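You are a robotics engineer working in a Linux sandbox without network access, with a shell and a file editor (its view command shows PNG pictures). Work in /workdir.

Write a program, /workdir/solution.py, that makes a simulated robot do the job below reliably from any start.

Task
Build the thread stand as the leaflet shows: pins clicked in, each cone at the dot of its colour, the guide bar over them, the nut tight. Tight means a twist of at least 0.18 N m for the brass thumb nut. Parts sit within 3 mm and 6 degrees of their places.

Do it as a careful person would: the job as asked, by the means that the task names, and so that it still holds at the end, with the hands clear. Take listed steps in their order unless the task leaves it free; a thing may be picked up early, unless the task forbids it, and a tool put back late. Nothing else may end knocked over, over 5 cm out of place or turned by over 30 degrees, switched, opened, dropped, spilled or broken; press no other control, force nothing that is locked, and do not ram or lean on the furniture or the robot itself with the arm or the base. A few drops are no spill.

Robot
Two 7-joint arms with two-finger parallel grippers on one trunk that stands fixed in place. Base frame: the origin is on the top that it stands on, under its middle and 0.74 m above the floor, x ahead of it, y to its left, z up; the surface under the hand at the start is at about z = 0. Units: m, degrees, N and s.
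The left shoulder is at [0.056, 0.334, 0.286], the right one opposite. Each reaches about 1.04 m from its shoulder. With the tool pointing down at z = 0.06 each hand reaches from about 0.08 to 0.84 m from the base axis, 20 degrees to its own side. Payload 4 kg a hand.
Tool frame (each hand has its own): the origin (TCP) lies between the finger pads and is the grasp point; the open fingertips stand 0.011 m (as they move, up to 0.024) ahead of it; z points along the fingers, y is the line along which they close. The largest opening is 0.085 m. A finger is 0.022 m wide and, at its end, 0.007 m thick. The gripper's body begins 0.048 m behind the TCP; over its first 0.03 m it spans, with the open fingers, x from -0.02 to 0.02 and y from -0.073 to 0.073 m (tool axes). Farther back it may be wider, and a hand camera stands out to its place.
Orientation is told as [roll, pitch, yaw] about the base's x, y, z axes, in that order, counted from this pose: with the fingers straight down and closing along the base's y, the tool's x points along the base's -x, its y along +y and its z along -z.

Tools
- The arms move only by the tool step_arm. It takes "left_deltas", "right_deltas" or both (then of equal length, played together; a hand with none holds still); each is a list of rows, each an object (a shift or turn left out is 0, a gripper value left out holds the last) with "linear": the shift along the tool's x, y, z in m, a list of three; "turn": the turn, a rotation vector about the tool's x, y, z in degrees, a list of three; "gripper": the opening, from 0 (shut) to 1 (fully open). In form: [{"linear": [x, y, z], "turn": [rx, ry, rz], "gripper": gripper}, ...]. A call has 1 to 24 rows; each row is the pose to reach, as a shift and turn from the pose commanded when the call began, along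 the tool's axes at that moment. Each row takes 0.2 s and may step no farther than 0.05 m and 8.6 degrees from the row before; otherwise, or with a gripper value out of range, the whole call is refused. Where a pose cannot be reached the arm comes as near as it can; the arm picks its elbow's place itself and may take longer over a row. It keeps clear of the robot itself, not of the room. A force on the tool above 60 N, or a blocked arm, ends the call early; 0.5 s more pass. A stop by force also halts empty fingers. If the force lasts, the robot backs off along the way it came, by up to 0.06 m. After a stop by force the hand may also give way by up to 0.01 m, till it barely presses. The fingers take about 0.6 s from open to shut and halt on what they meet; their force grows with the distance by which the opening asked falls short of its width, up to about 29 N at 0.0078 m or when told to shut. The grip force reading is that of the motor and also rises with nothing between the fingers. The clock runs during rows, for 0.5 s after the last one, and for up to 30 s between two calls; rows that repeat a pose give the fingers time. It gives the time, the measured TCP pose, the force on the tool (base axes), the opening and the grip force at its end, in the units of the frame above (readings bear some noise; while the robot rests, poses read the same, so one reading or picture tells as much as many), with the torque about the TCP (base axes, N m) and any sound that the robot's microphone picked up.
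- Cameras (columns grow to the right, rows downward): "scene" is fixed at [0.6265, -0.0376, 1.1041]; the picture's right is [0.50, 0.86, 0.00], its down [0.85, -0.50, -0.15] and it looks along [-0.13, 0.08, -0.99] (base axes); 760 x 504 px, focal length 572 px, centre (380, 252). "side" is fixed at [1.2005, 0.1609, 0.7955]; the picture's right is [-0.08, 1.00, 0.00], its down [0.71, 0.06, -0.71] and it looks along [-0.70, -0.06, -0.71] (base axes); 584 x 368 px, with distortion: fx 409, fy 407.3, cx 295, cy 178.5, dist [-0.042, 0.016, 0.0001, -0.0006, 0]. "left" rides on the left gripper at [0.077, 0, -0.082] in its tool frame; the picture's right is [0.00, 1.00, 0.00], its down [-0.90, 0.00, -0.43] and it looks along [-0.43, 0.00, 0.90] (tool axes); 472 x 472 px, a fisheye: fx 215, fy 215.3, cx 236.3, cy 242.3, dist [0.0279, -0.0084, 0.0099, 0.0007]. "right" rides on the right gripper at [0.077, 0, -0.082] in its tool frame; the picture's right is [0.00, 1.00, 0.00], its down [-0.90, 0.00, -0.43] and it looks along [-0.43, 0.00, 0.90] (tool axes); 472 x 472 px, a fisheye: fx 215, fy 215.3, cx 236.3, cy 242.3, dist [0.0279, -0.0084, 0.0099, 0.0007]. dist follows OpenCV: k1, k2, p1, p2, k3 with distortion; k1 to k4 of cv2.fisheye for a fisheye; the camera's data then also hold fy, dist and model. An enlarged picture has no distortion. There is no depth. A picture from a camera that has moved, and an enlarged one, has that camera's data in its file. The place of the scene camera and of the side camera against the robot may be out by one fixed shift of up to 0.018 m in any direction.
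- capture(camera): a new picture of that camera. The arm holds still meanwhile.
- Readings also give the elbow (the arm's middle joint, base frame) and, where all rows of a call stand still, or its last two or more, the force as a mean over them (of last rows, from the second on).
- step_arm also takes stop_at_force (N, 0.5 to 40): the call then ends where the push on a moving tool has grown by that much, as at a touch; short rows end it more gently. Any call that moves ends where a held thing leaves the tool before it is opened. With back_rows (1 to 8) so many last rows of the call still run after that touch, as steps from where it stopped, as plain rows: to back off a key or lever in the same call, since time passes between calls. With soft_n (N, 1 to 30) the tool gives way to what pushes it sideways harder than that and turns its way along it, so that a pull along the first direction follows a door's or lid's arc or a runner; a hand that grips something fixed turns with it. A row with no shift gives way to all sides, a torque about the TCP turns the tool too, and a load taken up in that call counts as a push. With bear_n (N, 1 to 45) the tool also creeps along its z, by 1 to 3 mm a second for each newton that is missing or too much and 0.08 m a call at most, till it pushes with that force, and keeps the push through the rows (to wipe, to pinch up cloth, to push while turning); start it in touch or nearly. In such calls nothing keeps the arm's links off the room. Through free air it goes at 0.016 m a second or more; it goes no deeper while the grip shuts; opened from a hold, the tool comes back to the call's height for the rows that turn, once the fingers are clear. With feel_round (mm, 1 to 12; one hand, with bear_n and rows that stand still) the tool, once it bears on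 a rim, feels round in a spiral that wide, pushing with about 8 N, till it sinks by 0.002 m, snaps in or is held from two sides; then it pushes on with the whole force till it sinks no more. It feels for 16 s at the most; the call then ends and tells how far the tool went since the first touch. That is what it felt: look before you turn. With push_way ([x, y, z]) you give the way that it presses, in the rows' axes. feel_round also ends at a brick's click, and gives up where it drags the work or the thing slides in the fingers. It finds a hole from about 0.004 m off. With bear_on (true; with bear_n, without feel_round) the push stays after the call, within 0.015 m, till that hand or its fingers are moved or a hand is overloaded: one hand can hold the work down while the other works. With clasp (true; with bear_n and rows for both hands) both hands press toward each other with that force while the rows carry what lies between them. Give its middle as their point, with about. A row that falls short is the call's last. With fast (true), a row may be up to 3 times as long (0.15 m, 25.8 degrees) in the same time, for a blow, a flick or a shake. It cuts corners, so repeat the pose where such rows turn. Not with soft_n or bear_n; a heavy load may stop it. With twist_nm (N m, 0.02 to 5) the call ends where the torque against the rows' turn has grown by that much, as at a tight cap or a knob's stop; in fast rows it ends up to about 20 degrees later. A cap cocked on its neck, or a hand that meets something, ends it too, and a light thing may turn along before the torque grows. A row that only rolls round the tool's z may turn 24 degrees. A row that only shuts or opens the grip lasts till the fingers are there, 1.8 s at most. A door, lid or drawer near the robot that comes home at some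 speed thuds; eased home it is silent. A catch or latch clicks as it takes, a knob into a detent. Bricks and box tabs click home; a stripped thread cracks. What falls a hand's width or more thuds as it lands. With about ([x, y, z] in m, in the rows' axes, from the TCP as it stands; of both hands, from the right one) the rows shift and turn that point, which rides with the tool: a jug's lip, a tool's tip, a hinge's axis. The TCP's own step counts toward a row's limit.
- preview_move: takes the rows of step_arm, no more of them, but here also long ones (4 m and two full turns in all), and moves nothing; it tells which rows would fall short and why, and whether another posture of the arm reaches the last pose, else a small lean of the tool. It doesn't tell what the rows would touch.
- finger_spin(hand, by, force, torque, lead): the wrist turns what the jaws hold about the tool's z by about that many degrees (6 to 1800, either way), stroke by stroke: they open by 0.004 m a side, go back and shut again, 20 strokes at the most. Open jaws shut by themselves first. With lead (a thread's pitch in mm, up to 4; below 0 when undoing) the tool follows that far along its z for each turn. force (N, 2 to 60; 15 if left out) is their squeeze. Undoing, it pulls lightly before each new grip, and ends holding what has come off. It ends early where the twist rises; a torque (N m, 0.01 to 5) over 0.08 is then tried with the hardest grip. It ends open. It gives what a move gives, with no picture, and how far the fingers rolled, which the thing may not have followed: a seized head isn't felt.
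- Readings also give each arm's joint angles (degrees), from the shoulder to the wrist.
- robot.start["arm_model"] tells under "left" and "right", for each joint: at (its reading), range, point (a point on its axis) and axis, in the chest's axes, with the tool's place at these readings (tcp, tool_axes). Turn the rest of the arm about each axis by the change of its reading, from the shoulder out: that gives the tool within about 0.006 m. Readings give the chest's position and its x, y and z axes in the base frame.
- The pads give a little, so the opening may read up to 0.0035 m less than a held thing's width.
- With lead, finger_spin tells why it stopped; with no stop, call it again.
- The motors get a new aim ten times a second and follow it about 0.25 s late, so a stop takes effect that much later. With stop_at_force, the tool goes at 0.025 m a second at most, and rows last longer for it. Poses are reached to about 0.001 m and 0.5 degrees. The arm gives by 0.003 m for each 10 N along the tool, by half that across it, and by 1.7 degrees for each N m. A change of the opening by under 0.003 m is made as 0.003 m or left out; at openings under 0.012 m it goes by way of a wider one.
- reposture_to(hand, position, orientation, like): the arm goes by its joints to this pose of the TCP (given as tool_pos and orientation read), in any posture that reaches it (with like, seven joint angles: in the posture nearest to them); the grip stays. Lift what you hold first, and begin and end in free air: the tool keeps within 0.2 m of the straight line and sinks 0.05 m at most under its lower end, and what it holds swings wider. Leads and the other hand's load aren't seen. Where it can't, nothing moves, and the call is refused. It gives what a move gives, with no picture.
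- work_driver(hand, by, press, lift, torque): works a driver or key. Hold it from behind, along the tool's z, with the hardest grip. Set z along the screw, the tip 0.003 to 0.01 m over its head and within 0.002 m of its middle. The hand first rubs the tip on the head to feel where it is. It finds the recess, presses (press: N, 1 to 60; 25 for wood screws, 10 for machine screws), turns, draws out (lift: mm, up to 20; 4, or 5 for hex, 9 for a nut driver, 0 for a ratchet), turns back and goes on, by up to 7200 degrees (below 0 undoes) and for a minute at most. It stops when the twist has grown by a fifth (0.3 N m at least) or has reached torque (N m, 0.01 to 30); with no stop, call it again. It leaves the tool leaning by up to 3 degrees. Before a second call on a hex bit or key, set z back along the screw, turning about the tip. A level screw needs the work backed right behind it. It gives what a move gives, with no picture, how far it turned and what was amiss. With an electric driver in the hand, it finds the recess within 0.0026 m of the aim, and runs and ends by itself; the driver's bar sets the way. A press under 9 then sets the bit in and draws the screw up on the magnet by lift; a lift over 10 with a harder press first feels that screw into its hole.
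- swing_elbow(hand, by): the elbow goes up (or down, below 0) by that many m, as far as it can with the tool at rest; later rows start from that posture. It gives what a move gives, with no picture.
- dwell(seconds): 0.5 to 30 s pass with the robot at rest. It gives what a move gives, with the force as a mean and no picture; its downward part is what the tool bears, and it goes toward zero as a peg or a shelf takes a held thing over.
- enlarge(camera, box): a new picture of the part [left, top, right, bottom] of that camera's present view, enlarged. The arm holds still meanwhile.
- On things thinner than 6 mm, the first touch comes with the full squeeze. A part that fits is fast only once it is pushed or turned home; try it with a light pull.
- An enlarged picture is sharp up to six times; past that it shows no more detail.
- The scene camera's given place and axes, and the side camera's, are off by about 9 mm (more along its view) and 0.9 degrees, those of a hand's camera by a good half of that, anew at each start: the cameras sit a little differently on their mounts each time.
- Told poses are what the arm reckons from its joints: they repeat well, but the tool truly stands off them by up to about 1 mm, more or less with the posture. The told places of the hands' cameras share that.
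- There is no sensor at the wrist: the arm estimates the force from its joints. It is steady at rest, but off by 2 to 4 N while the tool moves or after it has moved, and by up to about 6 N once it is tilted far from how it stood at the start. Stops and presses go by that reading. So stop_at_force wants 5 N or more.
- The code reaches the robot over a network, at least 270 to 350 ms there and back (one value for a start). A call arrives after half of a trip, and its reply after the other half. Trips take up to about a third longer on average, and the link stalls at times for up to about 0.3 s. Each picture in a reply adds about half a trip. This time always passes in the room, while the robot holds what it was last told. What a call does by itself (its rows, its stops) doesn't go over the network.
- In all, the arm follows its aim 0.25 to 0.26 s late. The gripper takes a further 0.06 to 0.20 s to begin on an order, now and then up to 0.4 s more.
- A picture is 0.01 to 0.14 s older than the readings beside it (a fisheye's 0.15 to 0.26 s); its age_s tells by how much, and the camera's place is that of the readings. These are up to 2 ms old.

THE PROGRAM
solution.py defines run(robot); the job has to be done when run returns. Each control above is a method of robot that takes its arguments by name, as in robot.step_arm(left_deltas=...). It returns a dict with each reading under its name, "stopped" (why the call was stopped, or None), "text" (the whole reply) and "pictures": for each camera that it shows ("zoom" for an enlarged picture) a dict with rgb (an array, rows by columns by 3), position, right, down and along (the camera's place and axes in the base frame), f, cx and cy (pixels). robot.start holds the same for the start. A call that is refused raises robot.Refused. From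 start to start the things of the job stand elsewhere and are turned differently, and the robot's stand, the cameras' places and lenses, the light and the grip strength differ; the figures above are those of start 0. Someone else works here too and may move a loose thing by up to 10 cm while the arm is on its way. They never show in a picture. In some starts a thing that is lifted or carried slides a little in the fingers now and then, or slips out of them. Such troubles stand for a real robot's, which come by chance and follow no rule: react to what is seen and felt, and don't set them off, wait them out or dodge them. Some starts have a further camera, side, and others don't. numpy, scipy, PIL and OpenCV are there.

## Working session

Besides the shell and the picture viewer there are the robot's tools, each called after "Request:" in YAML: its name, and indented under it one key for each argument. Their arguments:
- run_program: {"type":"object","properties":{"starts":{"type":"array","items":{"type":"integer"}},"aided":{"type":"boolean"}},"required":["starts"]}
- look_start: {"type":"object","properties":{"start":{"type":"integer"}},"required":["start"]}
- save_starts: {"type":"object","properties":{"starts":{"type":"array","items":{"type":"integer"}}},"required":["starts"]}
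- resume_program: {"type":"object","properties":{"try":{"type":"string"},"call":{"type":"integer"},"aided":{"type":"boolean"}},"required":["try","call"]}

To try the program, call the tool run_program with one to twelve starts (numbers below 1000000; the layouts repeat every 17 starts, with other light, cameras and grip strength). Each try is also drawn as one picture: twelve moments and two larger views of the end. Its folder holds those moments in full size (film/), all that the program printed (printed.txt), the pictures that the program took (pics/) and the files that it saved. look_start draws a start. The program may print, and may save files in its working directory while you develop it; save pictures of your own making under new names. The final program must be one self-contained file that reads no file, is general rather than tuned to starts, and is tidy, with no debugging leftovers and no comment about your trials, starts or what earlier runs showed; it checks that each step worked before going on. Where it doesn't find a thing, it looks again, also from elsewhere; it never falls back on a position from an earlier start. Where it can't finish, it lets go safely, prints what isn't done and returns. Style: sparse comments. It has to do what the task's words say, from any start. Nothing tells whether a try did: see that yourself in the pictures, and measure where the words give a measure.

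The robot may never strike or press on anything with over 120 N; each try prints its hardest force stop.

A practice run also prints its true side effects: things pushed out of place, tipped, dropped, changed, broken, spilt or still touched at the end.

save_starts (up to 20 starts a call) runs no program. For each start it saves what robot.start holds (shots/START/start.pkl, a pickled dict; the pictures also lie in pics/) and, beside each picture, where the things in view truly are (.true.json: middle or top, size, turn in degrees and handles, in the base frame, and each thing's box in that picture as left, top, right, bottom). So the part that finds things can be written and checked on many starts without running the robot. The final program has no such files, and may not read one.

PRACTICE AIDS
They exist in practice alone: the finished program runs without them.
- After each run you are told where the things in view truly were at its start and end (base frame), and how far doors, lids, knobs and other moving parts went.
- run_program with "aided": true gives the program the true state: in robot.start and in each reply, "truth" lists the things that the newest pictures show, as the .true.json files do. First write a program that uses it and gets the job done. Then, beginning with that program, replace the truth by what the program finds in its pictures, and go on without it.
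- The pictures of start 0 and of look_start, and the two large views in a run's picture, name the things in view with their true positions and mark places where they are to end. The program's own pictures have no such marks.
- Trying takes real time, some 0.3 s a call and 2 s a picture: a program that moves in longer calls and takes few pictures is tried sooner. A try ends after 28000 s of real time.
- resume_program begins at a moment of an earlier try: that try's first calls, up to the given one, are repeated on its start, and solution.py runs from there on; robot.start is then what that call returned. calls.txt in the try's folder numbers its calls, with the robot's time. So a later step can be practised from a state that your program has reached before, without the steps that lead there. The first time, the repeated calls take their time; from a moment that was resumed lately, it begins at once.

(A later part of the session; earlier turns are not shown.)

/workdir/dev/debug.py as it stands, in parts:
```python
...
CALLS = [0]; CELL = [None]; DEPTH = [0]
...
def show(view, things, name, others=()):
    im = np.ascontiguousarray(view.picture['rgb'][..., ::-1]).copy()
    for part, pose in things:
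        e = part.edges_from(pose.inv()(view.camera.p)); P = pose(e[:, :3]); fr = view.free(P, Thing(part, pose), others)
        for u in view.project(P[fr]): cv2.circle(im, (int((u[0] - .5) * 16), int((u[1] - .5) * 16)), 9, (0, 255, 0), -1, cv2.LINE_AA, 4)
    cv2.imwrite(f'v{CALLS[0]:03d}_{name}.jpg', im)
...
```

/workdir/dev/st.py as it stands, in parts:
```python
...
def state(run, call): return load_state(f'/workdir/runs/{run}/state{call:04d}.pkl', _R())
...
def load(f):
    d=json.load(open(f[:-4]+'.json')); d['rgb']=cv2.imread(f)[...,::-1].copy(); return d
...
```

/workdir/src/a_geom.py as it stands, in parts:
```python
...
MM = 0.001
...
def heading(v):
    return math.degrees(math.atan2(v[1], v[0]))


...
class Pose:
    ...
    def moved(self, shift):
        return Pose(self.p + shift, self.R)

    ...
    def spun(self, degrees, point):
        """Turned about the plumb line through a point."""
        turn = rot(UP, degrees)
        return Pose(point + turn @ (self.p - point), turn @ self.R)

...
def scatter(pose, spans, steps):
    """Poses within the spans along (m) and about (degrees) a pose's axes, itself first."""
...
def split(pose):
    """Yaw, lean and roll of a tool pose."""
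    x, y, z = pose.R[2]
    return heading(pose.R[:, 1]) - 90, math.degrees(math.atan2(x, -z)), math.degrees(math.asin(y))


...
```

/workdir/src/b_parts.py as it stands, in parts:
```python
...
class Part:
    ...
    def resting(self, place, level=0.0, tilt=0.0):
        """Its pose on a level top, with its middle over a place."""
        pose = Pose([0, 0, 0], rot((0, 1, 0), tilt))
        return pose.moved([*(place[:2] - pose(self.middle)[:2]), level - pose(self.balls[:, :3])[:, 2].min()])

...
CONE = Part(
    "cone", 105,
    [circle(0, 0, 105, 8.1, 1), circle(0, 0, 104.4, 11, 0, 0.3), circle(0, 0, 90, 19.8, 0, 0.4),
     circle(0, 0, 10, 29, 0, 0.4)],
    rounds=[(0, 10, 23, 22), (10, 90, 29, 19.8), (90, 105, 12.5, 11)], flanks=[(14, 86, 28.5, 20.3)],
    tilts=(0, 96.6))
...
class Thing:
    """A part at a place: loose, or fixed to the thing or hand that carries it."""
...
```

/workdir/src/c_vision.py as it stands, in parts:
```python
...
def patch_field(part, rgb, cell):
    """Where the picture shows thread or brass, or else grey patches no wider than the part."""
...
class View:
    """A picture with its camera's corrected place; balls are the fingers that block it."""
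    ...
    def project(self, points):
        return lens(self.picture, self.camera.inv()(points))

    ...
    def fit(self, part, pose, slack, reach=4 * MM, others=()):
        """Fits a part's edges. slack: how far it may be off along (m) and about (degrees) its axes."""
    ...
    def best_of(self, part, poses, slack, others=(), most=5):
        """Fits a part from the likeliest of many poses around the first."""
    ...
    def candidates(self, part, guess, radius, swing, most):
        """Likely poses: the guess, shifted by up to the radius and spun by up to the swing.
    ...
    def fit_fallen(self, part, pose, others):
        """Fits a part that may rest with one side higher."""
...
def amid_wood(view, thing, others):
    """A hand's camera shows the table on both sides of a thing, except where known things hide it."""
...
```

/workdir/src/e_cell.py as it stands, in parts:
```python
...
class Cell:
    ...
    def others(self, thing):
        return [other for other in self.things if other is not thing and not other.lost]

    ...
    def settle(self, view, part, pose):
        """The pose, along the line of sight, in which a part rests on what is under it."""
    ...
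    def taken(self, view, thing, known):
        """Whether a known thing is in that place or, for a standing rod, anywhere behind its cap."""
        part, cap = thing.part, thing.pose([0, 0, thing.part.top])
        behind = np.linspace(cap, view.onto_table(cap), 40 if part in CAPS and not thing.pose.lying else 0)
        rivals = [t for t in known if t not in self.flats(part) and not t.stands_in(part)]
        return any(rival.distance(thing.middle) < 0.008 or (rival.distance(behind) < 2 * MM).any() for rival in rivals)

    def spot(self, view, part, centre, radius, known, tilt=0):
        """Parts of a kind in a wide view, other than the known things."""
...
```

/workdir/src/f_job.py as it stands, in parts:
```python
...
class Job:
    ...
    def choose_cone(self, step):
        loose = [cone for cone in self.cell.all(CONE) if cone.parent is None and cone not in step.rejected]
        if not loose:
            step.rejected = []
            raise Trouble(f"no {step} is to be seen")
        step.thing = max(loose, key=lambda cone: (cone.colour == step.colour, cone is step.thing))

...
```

View /workdir/tmp/m.jpg

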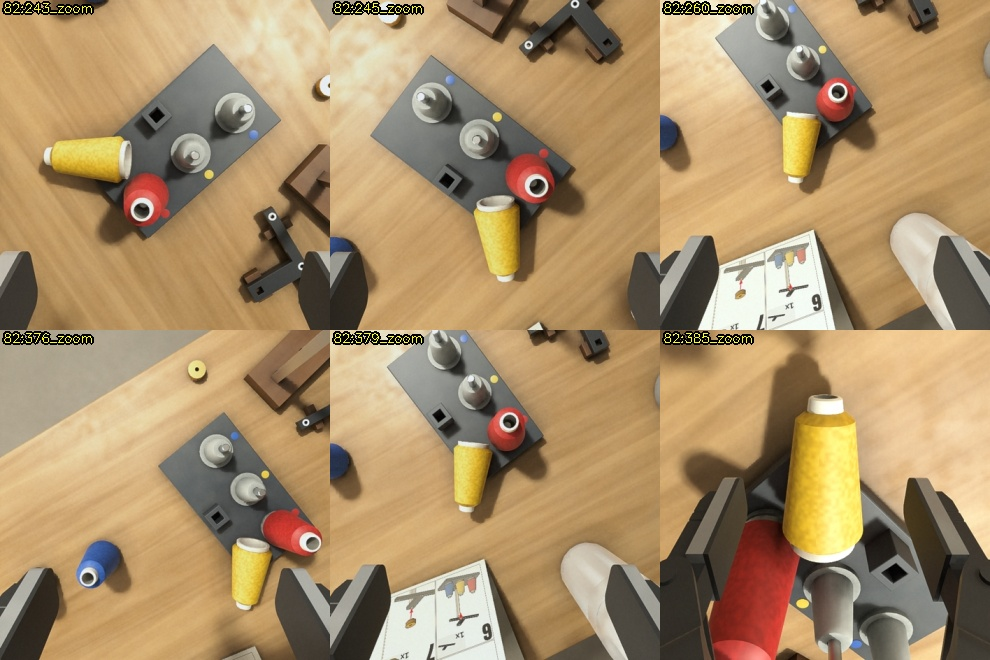

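```bash
cd /workdir && cat > tmp/c1.py <<'EOF'
exec(open('/workdir/dev/st.py').read())
k = [int(l.split()[0]) for l in open('/workdir/runs/046_start82/log.txt') if '== mount yellow' in l][0]
job = state('046_start82', k); cell = job.cell; corr = cell.arms[0].correction
os.chdir('/workdir/tmp/wd'); DEPTH[0] = 1
step = job.steps[0]; job.choose_cone(step); t = step.thing; others = cell.others(t)
for n in (243, 245, 258, 260, 376, 379, 385):
    v = View(load(f'/workdir/runs/045_start82/pics/{n}_zoom.png'), corr); v.tool = Pose([0,0,0])
    c = np.array([0.31, 0.22, 0.03]); g = CONE.resting(c, 0, 96.6)
    out = []
    for f in v.candidates(CONE, g, 0.1, 180, 12)[:3]:
        pose = cell.settle(v, CONE, f.pose); fit = v.fit_fallen(CONE, pose, others)
        th = Thing(CONE, cell.settle(v, CONE, fit.pose))
        out.append(f"cand {f.support:.2f} {pose(CONE.middle)/MM} t{pose.tilt:.0f} h{heading(pose.R[:,2]):.0f} -> sup {fit.support:.2f} seen {fit.seen:.2f} {fit.pose(CONE.middle)/MM} t{fit.pose.tilt:.0f} h{heading(fit.pose.R[:,2]):.0f} wood {amid_wood(v, th, others)} taken {cell.taken(v, th, others)}")
    print(n, *out[:2], sep='\n   ')
    print('   spot', len(cell.spot(v, CONE, c, 0.2, others, 96.6)))
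EOF
python3 tmp/c1.py
```

```text
243
   cand 0.51 [277.61 237.9   43.96] t97 h89 -> sup 0.51 seen 0.51 [274.48 238.09  41.82] t83 h94 wood True taken False
   cand 0.50 [238.43 158.14  43.97] t97 h169 -> sup 0.20 seen 0.41 [246.58 156.12  45.08] t101 h172 wood True taken True
   spot 0
245
   cand 0.52 [282.9  240.6   43.96] t97 h97 -> sup 0.45 seen 0.52 [286.83 238.61  44.14] t107 h87 wood True taken False
   cand 0.50 [241.69 166.71  43.96] t97 h147 -> sup 0.47 seen 0.43 [232.56 168.66  44.01] t111 h154 wood True taken True
   spot 0
258
   cand 0.62 [242.52 163.84  43.97] t97 h152 -> sup 0.49 seen 0.28 [239.72 168.73  43.55] t112 h143 wood True taken True
   cand 0.43 [283.86 237.88  43.98] t97 h-102 -> sup 0.49 seen 0.60 [286.41 233.22  42.74] t98 h-102 wood True taken False
   spot 0
260
   cand 0.59 [285.93 240.22  43.95] t97 h94 -> sup 0.44 seen 0.53 [289.6  236.3   46.29] t95 h94 wood True taken False
   cand 0.45 [272.39 194.53  43.98] t97 h69 -> sup 0.49 seen 0.42 [268.3  191.75  44.52] t111 h60 wood True taken False
   spot 0
376
   cand 0.62 [242.86 164.09  43.97] t97 h152 -> sup 0.64 seen 0.32 [240.56 169.22  42.81] t113 h152 wood True taken True
   cand 0.44 [284.   237.78  43.98] t97 h-102 -> sup 0.50 seen 0.62 [286.48 232.97  42.57] t98 h-102 wood True taken False
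   spot 0
379
   cand 0.58 [285.9  240.24  43.95] t97 h97 -> sup 0.40 seen 0.50 [288.95 236.43  43.73] t92 h93 wood True taken False
   cand 0.46 [272.34 194.49  43.98] t97 h69 -> sup 0.41 seen 0.43 [270.49 196.18  44.87] t111 h62 wood True taken False
   spot 0
385
   cand 0.47 [273.18 184.45  43.98] t97 h72 -> sup 0.24 seen 0.73 [269.05 175.33  44.05] t93 h71 wood True taken True
   cand 0.44 [279.02 213.65  43.97] t97 h91 -> sup 0.26 seen 0.80 [282.52 213.16  43.82] t111 h92 wood True taken False
   spot 0
```

```bash
cd /workdir && cat > tmp/c2.py <<'EOF'
exec(open('/workdir/tmp/c1.py').read().split('for n in')[0])
os.chdir('/workdir/tmp'); ims = []
vs = [View(load(f'/workdir/runs/045_start82/pics/{n}_zoom.png'), corr) for n in (243, 245, 260, 376)]
for v in vs:
    v.tool = Pose([0,0,0]); c = np.array([0.285, 0.24, 0.03])
    best = []
    for h in range(76, 104, 4):
        for d in (-12, -6, 0, 6, 12):
            p = CONE.resting(c, 0.02, 96.6).spun(h, c); p = p.moved(p.R[:, 2] * d * MM)
            best.append(v.fit_fallen(CONE, p, others))
    best.sort(key=lambda f: -f.support)
    print([(round(float(f.support), 2), (f.pose(CONE.middle) / MM).round(), round(f.pose.tilt), round(heading(f.pose.R[:, 2]))) for f in best[:3]])
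    CALLS[0] = 0; show(v, [(CONE, best[0].pose)], 'c', others); im = cv2.imread('v000_c.jpg'); u = v.project(c[None] + [0, 0, .014])[0].astype(int)
    im = cv2.copyMakeBorder(im, 90, 90, 90, 90, 0); ims.append(cv2.resize(im[u[1]:u[1]+180, u[0]:u[0]+180], (300, 300), interpolation=cv2.INTER_CUBIC))
cv2.imwrite('m.jpg', np.hstack(ims))
EOF
python3 tmp/c2.py
```

```text
[(0.45, array([289., 245.,  43.]), 97, 86), (0.44, array([287., 238.,  44.]), 106, 90), (0.44, array([287., 238.,  44.]), 106, 90)]
[(0.44, array([288., 238.,  44.]), 102, 92), (0.44, array([288., 238.,  44.]), 102, 92), (0.44, array([288., 238.,  44.]), 102, 92)]
[(0.47, array([288., 238.,  44.]), 107, 91), (0.47, array([289., 237.,  45.]), 95, 92), (0.47, array([289., 237.,  45.]), 95, 92)]
[(0.58, array([287., 246.,  42.]), 113, 109), (0.58, array([287., 246.,  42.]), 113, 109), (0.57, array([287., 235.,  44.]), 90, 96)]
```

View /workdir/tmp/m.jpg

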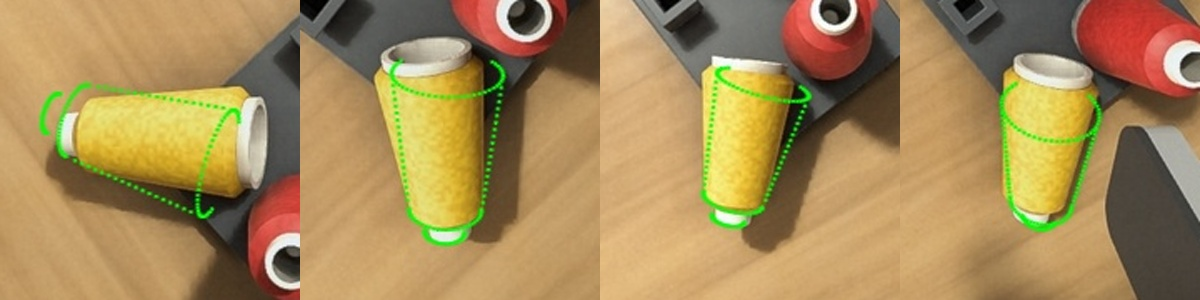

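```bash
cd /workdir && cat > tmp/c2.py <<'EOF'
exec(open('/workdir/tmp/c1.py').read().split('for n in')[0])
os.chdir('/workdir/tmp'); ims = []; fields = []
vs = [View(load(f'/workdir/runs/045_start82/pics/{n}_zoom.png'), corr) for n in (243, 245, 260, 376)]
for v in vs:
    v.tool = Pose([0,0,0]); c = np.array([0.28, 0.23, 0.03])
    p = CONE.resting(c, 0.02, 96.6).spun(95, c); mid = p * Pose(CONE.middle)
    poses = scatter(mid, [8*MM, 10*MM, 14*MM, 12, 20, 0], [4*MM, 1.5*MM, 2*MM, 3, 5, 1])
    f = v.best_of(CONE, [q * Pose(-CONE.middle) for q in poses], [5*MM, 3*MM, 4*MM, 3, 5, 0], others, 6)
    print(round(float(f.support), 2), (f.pose(CONE.middle) / MM).round(), round(f.pose.tilt), round(heading(f.pose.R[:, 2])))
    CALLS[0] = 0; show(v, [(CONE, f.pose)], 'c', others); u = v.project(c[None] + [0, 0, .014])[0].astype(int)
    crop = lambda im: cv2.resize(cv2.copyMakeBorder(im, 90, 90, 90, 90, 0)[u[1]:u[1]+180, u[0]:u[0]+180], (260, 260), interpolation=cv2.INTER_CUBIC)
    ims.append(crop(cv2.imread('v000_c.jpg'))); fields.append(crop(np.repeat((patch_field(CONE, v.rgb, 0.001)[..., :1] * 255).astype(np.uint8), 3, 2)))
cv2.imwrite('m.jpg', np.vstack([np.hstack(ims), np.hstack(fields)]))
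EOF
python3 tmp/c2.py
```

```text
0.88 [292. 238.  39.] 97 100
0.56 [290. 240.  50.] 112 98
0.77 [292. 236.  50.] 92 100
0.87 [289. 240.  37.] 100 101
```

View /workdir/tmp/m.jpg

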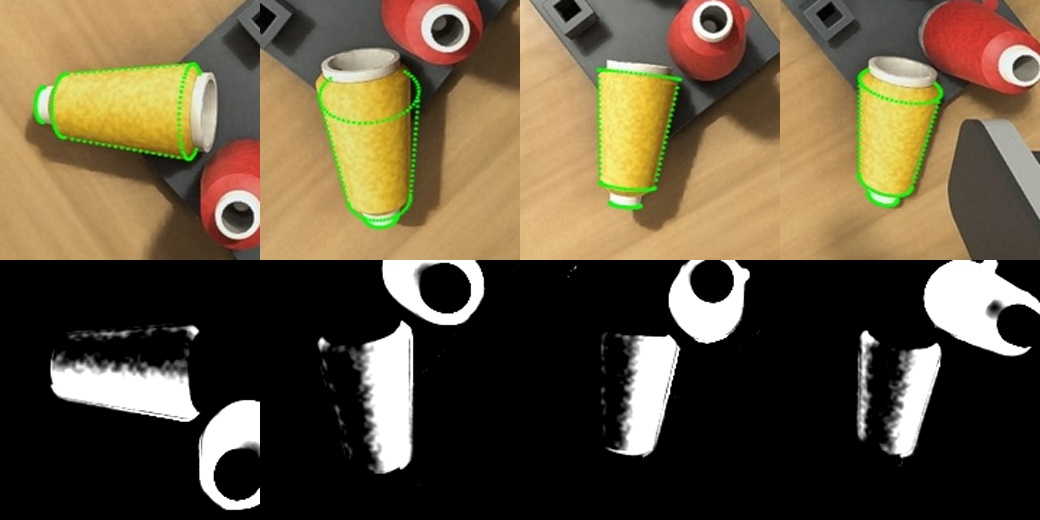

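```bash
cd /workdir && wc -l src/*.py && cat tmp/c1.py && grep -n "def " src/c_vision.py
```

```text
   193 src/a_geom.py
   206 src/b_parts.py
   324 src/c_vision.py
   247 src/d_arm.py
   347 src/e_cell.py
   700 src/f_job.py
  2017 total
exec(open('/workdir/dev/st.py').read())
k = [int(l.split()[0]) for l in open('/workdir/runs/046_start82/log.txt') if '== mount yellow' in l][0]
job = state('046_start82', k); cell = job.cell; corr = cell.arms[0].correction
os.chdir('/workdir/tmp/wd'); DEPTH[0] = 1
step = job.steps[0]; job.choose_cone(step); t = step.thing; others = cell.others(t)
for n in (243, 245, 258, 260, 376, 379, 385):
    v = View(load(f'/workdir/runs/045_start82/pics/{n}_zoom.png'), corr); v.tool = Pose([0,0,0])
    c = np.array([0.31, 0.22, 0.03]); g = CONE.resting(c, 0, 96.6)
    out = []
    for f in v.candidates(CONE, g, 0.1, 180, 12)[:3]:
        pose = cell.settle(v, CONE, f.pose); fit = v.fit_fallen(CONE, pose, others)
        th = Thing(CONE, cell.settle(v, CONE, fit.pose))
        out.append(f"cand {f.support:.2f} {pose(CONE.middle)/MM} t{pose.tilt:.0f} h{heading(pose.R[:,2]):.0f} -> sup {fit.support:.2f} seen {fit.seen:.2f} {fit.pose(CONE.middle)/MM} t{fit.pose.tilt:.0f} h{heading(fit.pose.R[:,2]):.0f} wood {amid_wood(v, th, others)} taken {cell.taken(v, th, others)}")
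    print(n, *out[:2], sep='\n   ')
    print('   spot', len(cell.spot(v, CONE, c, 0.2, others, 96.6)))
3:def picture_pose(picture):
8:def lens(picture, points):
21:def apart(part, a, b):
26:def edge_field(rgb):
35:def patch_field(part, rgb, cell):
46:def patch_stencil(part):
59:    def __init__(self, pose, support=0.0, seen=0.0):
63:    def good(self, support=0.7, seen=0.3):
70:    def __init__(self, picture, correction=np.zeros(6), balls=()):
77:    def project(self, points):
80:    def onto_table(self, points):
85:    def pixel(self, point):
88:    def shows(self, points, border=4):
92:    def sample(self, uv):
98:    def colour(self, pose, edges):
102:    def unblocked(self, points):
112:    def free(self, points, own, others):
125:    def find_edges(self, points, tangents, polarity, reach):
146:    def fit(self, part, pose, slack, reach=4 * MM, others=()):
162:            def misses(x):
177:    def rank(self, edges, shifts, turns, blur):
191:    def best_of(self, part, poses, slack, others=(), most=5):
205:    def candidates(self, part, guess, radius, swing, most):
250:    def fit_fallen(self, part, pose, others):
265:def name_colour(shares):
271:def cone_colour(view, pose):
276:def dot_colours(view, pose):
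282:def amid_wood(view, thing, others):
296:def looks_right(view, part, pose):
298:    def shade(shape, *sizes):
```

```bash
cd /workdir && cat src/c_vision.py
```

```text
def picture_pose(picture):
    axes = np.array([picture["right"], picture["down"], picture["along"]], float).T
    return Pose(picture["position"], Rotation.from_matrix(axes).as_matrix())


def lens(picture, points):
    """Pixels of points given in the camera's own frame."""
    x, y, z = np.moveaxis(points, -1, 0)
    if picture.get("model") == "fisheye":
        r = np.hypot(x, y) + 1e-12
        angle = np.arctan2(r, z)
        scale = angle * np.polyval([*picture["dist"][3::-1], 1], angle ** 2) / r
    else:
        scale = 1 / np.maximum(z, 1e-4)
    fx, fy = picture["f"], picture.get("fy", picture["f"])
    return np.stack([picture["cx"] + fx * x * scale, picture["cy"] + fy * y * scale], -1)


def apart(part, a, b):
    """How far a part moves at most from one pose to the other."""
    return np.linalg.norm(a(part.balls[:, :3]) - b(part.balls[:, :3]), axis=1).max()


def edge_field(rgb):
    """The direction of the sharp edges, as vectors at twice their angle."""
    gx, gy = (cv2.Sobel(rgb, cv2.CV_32F, *order) / 8 for order in ((1, 0), (0, 1)))
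    power = (gx * gx + gy * gy).sum(-1)
    ridge = np.maximum(np.sqrt(power) - cv2.GaussianBlur(np.sqrt(power), (0, 0), 2), 0)
    weight = ridge / (ridge + 0.8) / (power + 1)
    return np.dstack([(gx * gx - gy * gy).sum(-1), 2 * (gx * gy).sum(-1)]) * weight[..., None]


def patch_field(part, rgb, cell):
    """Where the picture shows thread or brass, or else grey patches no wider than the part."""
    r, g, b = np.moveaxis(rgb, -1, 0)
    if part in (CONE, NUT):
        patch = np.clip((np.hypot(2 * r - g - b, math.sqrt(3) * (g - b)) / (r + g + b + 1) - 0.45) / 0.15, 0, 1)
    else:
        disc = cv2.getStructuringElement(cv2.MORPH_ELLIPSE, (int((2 * part.radius + 0.01) / cell) | 1,) * 2)
        patch = np.tanh(cv2.morphologyEx(b - r / 2, cv2.MORPH_TOPHAT, disc) / 20)
    return np.dstack([patch, 0 * patch]).astype(np.float32)


def patch_stencil(part):
    """Points in and around a lying part, weighted for and against, the ends most."""
    points = np.array(list(itertools.product([0], np.arange(-40, 41) * MM, np.arange(-10, 260) * MM)))
    gap = part.distance(points)
    weight = np.where(abs(points[:, 2] - part.middle[2]) > part.middle[2] - 0.025, 3, 1)
    inside, around = weight * (gap < -MM), weight * (gap > 1.5 * MM) * (gap < 7 * MM)
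    values = inside / inside.sum() - around / around.sum()
    return points[values != 0], np.c_[values, 0 * values][values != 0]


class Fit:
    """seen: the share of a part that nothing hides; support: the share of that which the picture bears out."""

    def __init__(self, pose, support=0.0, seen=0.0):
        self.pose, self.support, self.seen = pose, support, seen
        self.seen_at, self.colour = pose, None

    def good(self, support=0.7, seen=0.3):
        return self.support >= support and self.seen >= seen


class View:
    """A picture with its camera's corrected place; balls are the fingers that block it."""

    def __init__(self, picture, correction=np.zeros(6), balls=()):
        self.picture, self.balls = picture, balls
        self.tool = None
        self.told = picture_pose(picture)
        self.camera = self.told.nudged(correction)
        self.rgb = cv2.GaussianBlur(np.asarray(picture["rgb"], np.float32), (0, 0), 0.6)

    def project(self, points):
        return lens(self.picture, self.camera.inv()(points))

    def onto_table(self, points):
        """Where the lines of sight through these points meet the table."""
        rays = points - self.camera.p
        return points - rays * points[..., 2:] / rays[..., 2:]

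    def pixel(self, point):
        return max(self.camera.inv()(point)[2], 0.02) / self.picture["f"]

    def shows(self, points, border=4):
        uv = self.project(points)
        return ((uv > border) & (uv < np.array(self.rgb.shape[1::-1]) - border)).all(-1)

    def sample(self, uv):
        flat = (uv.reshape(-1, uv.shape[-2], 2) - 0.5).astype(np.float32)
        colours = [ndimage.map_coordinates(self.rgb[..., k], flat[..., ::-1].transpose(2, 0, 1), order=1,
                                           mode="nearest") for k in range(3)]
        return np.stack(colours, -1).reshape(*uv.shape[:-1], 3)

    def colour(self, pose, edges):
        points = pose(edges[:, :3])
        return np.median(self.sample(self.project(points)[None])[0], axis=0)

    def unblocked(self, points):
        """Which points lie in the picture and not behind the fingers."""
        rays = points - self.camera.p
        free, lengths, rays = self.shows(points), np.linalg.norm(rays, axis=-1), unit(rays)
        for *centre, radius in self.balls:
            offset = centre - self.camera.p
            along = rays @ offset
            free &= (along > lengths) | (offset @ offset - along ** 2 > (radius + 0.7 * MM) ** 2)
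        return free

    def free(self, points, own, others):
        """Which points nothing hides."""
        rays = unit(self.camera.p - points)
        steps = np.r_[1, 2, 3.5, 5, 7, np.arange(10, 130, 4), np.arange(130, 280, 6)] * MM
        march = points[:, None] + rays[:, None] * steps[:, None]
        free = self.unblocked(points) & (own.distance(march) > -0.25 * MM).all(1)
        low, high = march[..., :2].min((0, 1)), march[..., :2].max((0, 1))
        for other in others:
            reach = other.part.radius + other.part.top * math.sin(math.radians(other.pose.tilt)) + 0.01
            if (other.pose.p[:2] > low - reach).all() and (other.pose.p[:2] < high + reach).all():
                free &= (other.distance(march) > np.minimum(1.5 * MM, 0.2 * steps) - 0.5 * MM).all(1)
        return free

    def find_edges(self, points, tangents, polarity, reach):
        """Looks across each edge; gives the pixels found, the normals and which were found."""
        uv = self.project(points)
        along = unit(self.project(points + tangents * 1e-4) - uv)
        normal = np.c_[-along[:, 1], along[:, 0]]
        offsets = np.arange(-math.ceil(2 * reach) - 3, math.ceil(2 * reach) + 3.5) / 2
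        strip = uv[:, None, None] + np.array([-1.2, 0, 1.2])[:, None, None] * along[:, None, None]
        colours = self.sample(strip + offsets[:, None] * normal[:, None, None])
        across = (colours[:, :, 4:] - colours[:, :, :-4]).mean(1) / 2
        sideways = np.linalg.norm(colours[:, 2, 2:-2] - colours[:, 0, 2:-2], axis=-1) / 2.4
        size = np.linalg.norm(across, axis=-1)
        strength = np.where(polarity[:, None] == 0, size, across.sum(-1) / math.sqrt(3) * polarity[:, None])
        offsets = offsets[2:-2]
        peak = (strength[:, 1:-1] >= strength[:, :-2]) & (strength[:, 1:-1] > strength[:, 2:])
        peak &= (strength[:, 1:-1] > 2.5) & (sideways[:, 1:-1] < 0.6 * size[:, 1:-1] + 0.7)
        merit = peak * np.sqrt(abs(strength[:, 1:-1])) * np.exp(-0.7 * (offsets[1:-1] / reach) ** 2)
        rows, best = np.arange(len(uv)), merit.argmax(1) + 1
        a, b, c = (strength[rows, best + k] for k in (-1, 0, 1))
        offset = offsets[best] + 0.25 * np.clip((c - a) / np.maximum(2 * b - a - c, 1e-6), -1, 1)
        return uv + normal * offset[:, None], normal, merit.max(1) > 0

    def fit(self, part, pose, slack, reach=4 * MM, others=()):
        """Fits a part's edges. slack: how far it may be off along (m) and about (degrees) its axes."""
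        slack = np.maximum(np.r_[slack[:3], np.radians(slack[3:])], 1e-6)
        step, pixel = np.zeros(6), self.pixel(pose(part.middle))
        reach = max(reach / pixel, 2.5)
        for stage, span in enumerate((reach, reach * 0.6, max(reach / 3, 2), max(reach / 6, 1.5), 1.5)):
            now = pose.nudged(step)
            if stage in (0, 2):
                edges = part.edges_from(now.inv()(self.camera.p))
                total = edges[:, 7].sum()
                riders = [Thing(t.part, now * t.local) if t.stands_in(part) else t for t in others]
                edges = edges[self.free(now(edges[:, :3]), Thing(part, now), riders)]
                if len(edges) < 8:
                    return Fit(pose)
            found, normal, valid = self.find_edges(now(edges[:, :3]), edges[:, 3:6] @ now.R.T, edges[:, 6], span)

            def misses(x):
                return ((self.project(pose.nudged(x)(edges[:, :3])) - found) * normal).sum(1)

            miss = misses(step)
            slopes = np.array([(misses(step + d) - miss) / 1e-5 for d in np.eye(6) * 1e-5]).T
            change = np.zeros(6)
            for scale in np.maximum(span * np.array([1, 0.5, 0.3, 0.25, 0.25]), 0.5):
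                weight = valid * edges[:, 7] / (1 + ((miss + slopes @ change) / scale) ** 2) ** 2 / (2 * scale) ** 2
                normal_matrix = slopes.T @ (slopes * weight[:, None]) + np.diag(slack ** -2)
                change = -np.linalg.solve(normal_matrix, slopes.T @ (weight * miss) + step / slack ** 2)
            step += change
        hit = valid & (abs(misses(step)) < max(1.0, 0.3 * MM / pixel))
        weight = edges[:, 7]
        return Fit(pose.nudged(step), weight[hit].sum() / weight.sum(), weight.sum() / total)

    def rank(self, edges, shifts, turns, blur):
        """How well the edges match the picture at each of many poses."""
        field = cv2.GaussianBlur(edge_field(self.rgb), (0, 0), blur)
        scores = []
        for first in range(0, len(shifts), 2000):
            p, R = shifts[first:first + 2000], turns[first:first + 2000]
            points = np.einsum("nij,kj->nki", R, edges[:, :3]) + p[:, None]
            tangents = np.einsum("nij,kj->nki", R, edges[:, 3:6])
            uv = self.project(points)
            tx, ty = np.moveaxis(unit(self.project(points + tangents * 1e-4) - uv), -1, 0)
            seen = cv2.remap(field, (uv - 0.5).astype(np.float32), None, cv2.INTER_LINEAR)
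            scores.append((seen[..., 0] * (ty * ty - tx * tx) - seen[..., 1] * 2 * tx * ty) @ edges[:, 7])
        return np.concatenate(scores) / edges[:, 7].sum()

    def best_of(self, part, poses, slack, others=(), most=5):
        """Fits a part from the likeliest of many poses around the first."""
        edges = part.edges_from(poses[0].inv()(self.camera.p))
        edges = edges[self.free(poses[0](edges[:, :3]), Thing(part, poses[0]), others)]
        if len(edges) < 8:
            return Fit(poses[0])
        blur = max(1.0, 0.5 * MM / self.pixel(poses[0](part.middle)))
        scores = self.rank(edges, np.array([p.p for p in poses]), np.array([p.R for p in poses]), blur)
        starts = []
        for i in np.argsort(-scores)[:200]:
            if len(starts) < most and all(apart(part, poses[i], other) > 2.5 * MM for other in starts):
                starts.append(poses[i])
        return max((self.fit(part, pose, slack, 1.5 * MM, others) for pose in starts), key=lambda f: f.support)

    def candidates(self, part, guess, radius, swing, most):
        """Likely poses: the guess, shifted by up to the radius and spun by up to the swing.
        A standing part is matched by the edges of its top, a lying one by its patch of colour."""
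        lying, centre = guess.lying, guess(part.middle)
        z = centre[2] if lying else guess.p[2] + part.top
        extent = np.linalg.norm((guess(part.balls[:, :3]) - centre)[:, :2], axis=1).max()
        step, swing = min(6, 0.16 / extent), min(swing, 180 if lying else part.period / 2)
        fine = max(0.8 * self.pixel([*centre[:2], z]), 0.4 * MM)
        shrink = max(1, round(min(extent / 40, 1.8 * MM) / fine))
        cell = fine * shrink
        size = cv2.getOptimalDFTSize(int(2 * (radius + extent) / cell) + 24)
        axis = (np.arange(size * shrink) - (size // 2 + 0.5) * shrink + 0.5) * fine
        grid = np.stack(np.broadcast_arrays(centre[0] + axis[None], centre[1] + axis[:, None], z), -1)
        uv = (self.project(grid) - 0.5).astype(np.float32)
        flat = cv2.remap(self.rgb, uv[..., 0], uv[..., 1], cv2.INTER_LINEAR, borderMode=cv2.BORDER_REPLICATE)
        shrunk = partial(cv2.resize, dsize=(size, size), interpolation=cv2.INTER_AREA)
        if lying:
            field = patch_field(part, shrunk(flat), cell) * self.unblocked(grid[::shrink, ::shrink])[..., None]
            points, values = patch_stencil(part)
        else:
            field = shrunk(edge_field(flat) * self.shows(grid, 1)[..., None])
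            field = cv2.GaussianBlur(field, (0, 0), 1.1) - cv2.GaussianBlur(field, (0, 0), 6)
            edges = part.edges[abs(part.edges[:, 2] - part.top) < MM]
            points = edges[:, :3]
        spectrum = cv2.dft(field, flags=cv2.DFT_COMPLEX_OUTPUT)
        best, best_spin = np.zeros((size, size), np.float32), np.zeros((size, size))
        for spin in np.linspace(-swing, swing, 1 + 2 * math.ceil(swing / step)):
            pose = guess.spun(spin, centre)
            if not lying:
                tx, ty, _ = pose.R @ edges[:, 3:6].T
                values = np.c_[ty * ty - tx * tx, -2 * tx * ty] / len(edges)
            x, y, _ = np.round((pose(points) - centre) / cell).astype(int).T
            stencil = np.zeros((size, size, 2), np.float32)
            np.add.at(stencil, (y % size, x % size), values)
            product = cv2.mulSpectrums(spectrum, cv2.dft(stencil, flags=cv2.DFT_COMPLEX_OUTPUT), 0, conjB=True)
            score = cv2.idft(product, flags=cv2.DFT_SCALE)[..., 0]
            best_spin[score > best] = spin
            best = np.maximum(best, score)
        axis = (np.arange(size) - size // 2) * cell
        best *= np.hypot(axis[None], axis[:, None]) <= radius
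        peaks = best == ndimage.maximum_filter(best, int((40 if lying else 6) * MM / cell) | 1)
        ranked = sorted(zip(*np.nonzero(peaks & (best > max(0.025, 0.45 * best.max())))), key=lambda ij: -best[ij])
        return [Fit(guess.spun(best_spin[i, j], centre).moved([axis[j], axis[i], 0]), best[i, j], 1.0)
                for i, j in ranked[:most]]

    def fit_fallen(self, part, pose, others):
        """Fits a part that may rest with one side higher."""
        middle = pose * Pose(part.middle)
        if pose.lying:
            poses = scatter(middle, [0, 3 * MM, 8 * MM, 9, 15, 0], [MM, 1.5 * MM, 2 * MM, 3, 5, 1])
            slack = [5 * MM, 3 * MM, 4 * MM, 3, 5, 0]
        else:
            poses = scatter(middle, [4 * MM, 4 * MM, 0, 16, 16, 3], [2 * MM] * 3 + [4, 4, 1.5])
            slack = [3 * MM, 3 * MM, 8 * MM, 4, 4, 2]
        return self.best_of(part, [p * Pose(-part.middle) for p in poses], slack, others, 2)


HUES = {"red": 0, "yellow": 48, "green": 130, "blue": 220}


def name_colour(shares):
    r, g, b = shares
    hue = heading([2 * r - g - b, math.sqrt(3) * (g - b)])
    return "black" if np.ptp(shares) < 0.23 else min(HUES, key=lambda name: abs(wrap(hue - HUES[name])))


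def cone_colour(view, pose):
    """The thread's colour against the white of the core."""
    return name_colour(view.colour(pose, circle(0, 0, 91, 16.5)) / (view.colour(pose, circle(0, 0, 105, 9.6)) + 1))


def dot_colours(view, pose):
    """The dots' colours against the grey of the plate."""
    ratios = [view.colour(pose, circle(*dot / MM, 3)) / (view.colour(pose, circle(*dot / MM, 8.3)) + 1) for dot in DOTS]
    return tuple(name_colour(ratio / ratio.max()) for ratio in ratios)


def amid_wood(view, thing, others):
    """A hand's camera shows the table on both sides of a thing, except where known things hide it."""
    radius, top = thing.part.radius / MM, thing.part.top / MM
    for side in (-1, 1):
        ends = [((0, y, 0), (0, y, top)) if thing.pose.lying else ((-20, y, top), (20, y, top))
                for y in side * (radius + np.array([7, 14, 21]))]
        points = view.onto_table(thing.pose(np.vstack([line(a, b, count=12)[:, :3] for a, b in ends])))
        r, _, b = view.sample(view.project(points)[None])[0].T
        hidden = view.unblocked(points) & ~view.free(points, thing, others)
        if np.mean(hidden | (r > 1.43 * b)) < 0.65:
            return False
    return True


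def looks_right(view, part, pose):
    """Tells a part from a chance match of edges by its shades."""
    def shade(shape, *sizes):
        return view.colour(pose, shape(*sizes))

    if pose.upended:
        return looks_right(view, part, pose * OVER)
    if pose.lying:
        return True
    if part in CAPS:
        face = shade(circle, 0, 0, part.top / MM, 1 if part is PIN else 6)
        light, grey = (45, 0.68) if view.pixel(pose([0, 0, part.top])) < 0.5 * MM else (100, 0.78)
        return face.min() > max(light, grey * face.max())
    if part is BASE:
        return len(set(dot_colours(view, pose)) - {"black"}) >= 2
    if part is BLOCK:
        r, g, b = shade(rectangle, 0, 0, 26, 90, 25) / (shade(rectangle, 0, 0, 0, 125, 60) + 1)
        return r > 0.8 * b and 0.2 < g < 0.85
    if part is BAR:
        stem, eyelets = shade(rectangle, 0, -30, 10, 6, 15), [shade(circle, x, -65, 10, 3.8) for x in (-78, 0, 78)]
        crossbar = shade(rectangle, 0, -65, 10, 65, 3)
        alike = np.ptp(stem / (crossbar + 1)) < 0.3 * stem.sum() / crossbar.sum()
        return alike and min(map(sum, eyelets)) > 1.2 * stem.sum()
    if part is NUT:
        face = shade(circle, 0, 0, 15, 9)
        return shade(circle, 0, 0, 15, 1.2).sum() < 0.7 * face.sum() and face[0] >= face[2]
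    if part is HOLDER:
        return shade(circle, 0, 0, 50, 2.5).sum() < 0.7 * shade(circle, 0, 0, 50, 8.5).sum()
    return True
```

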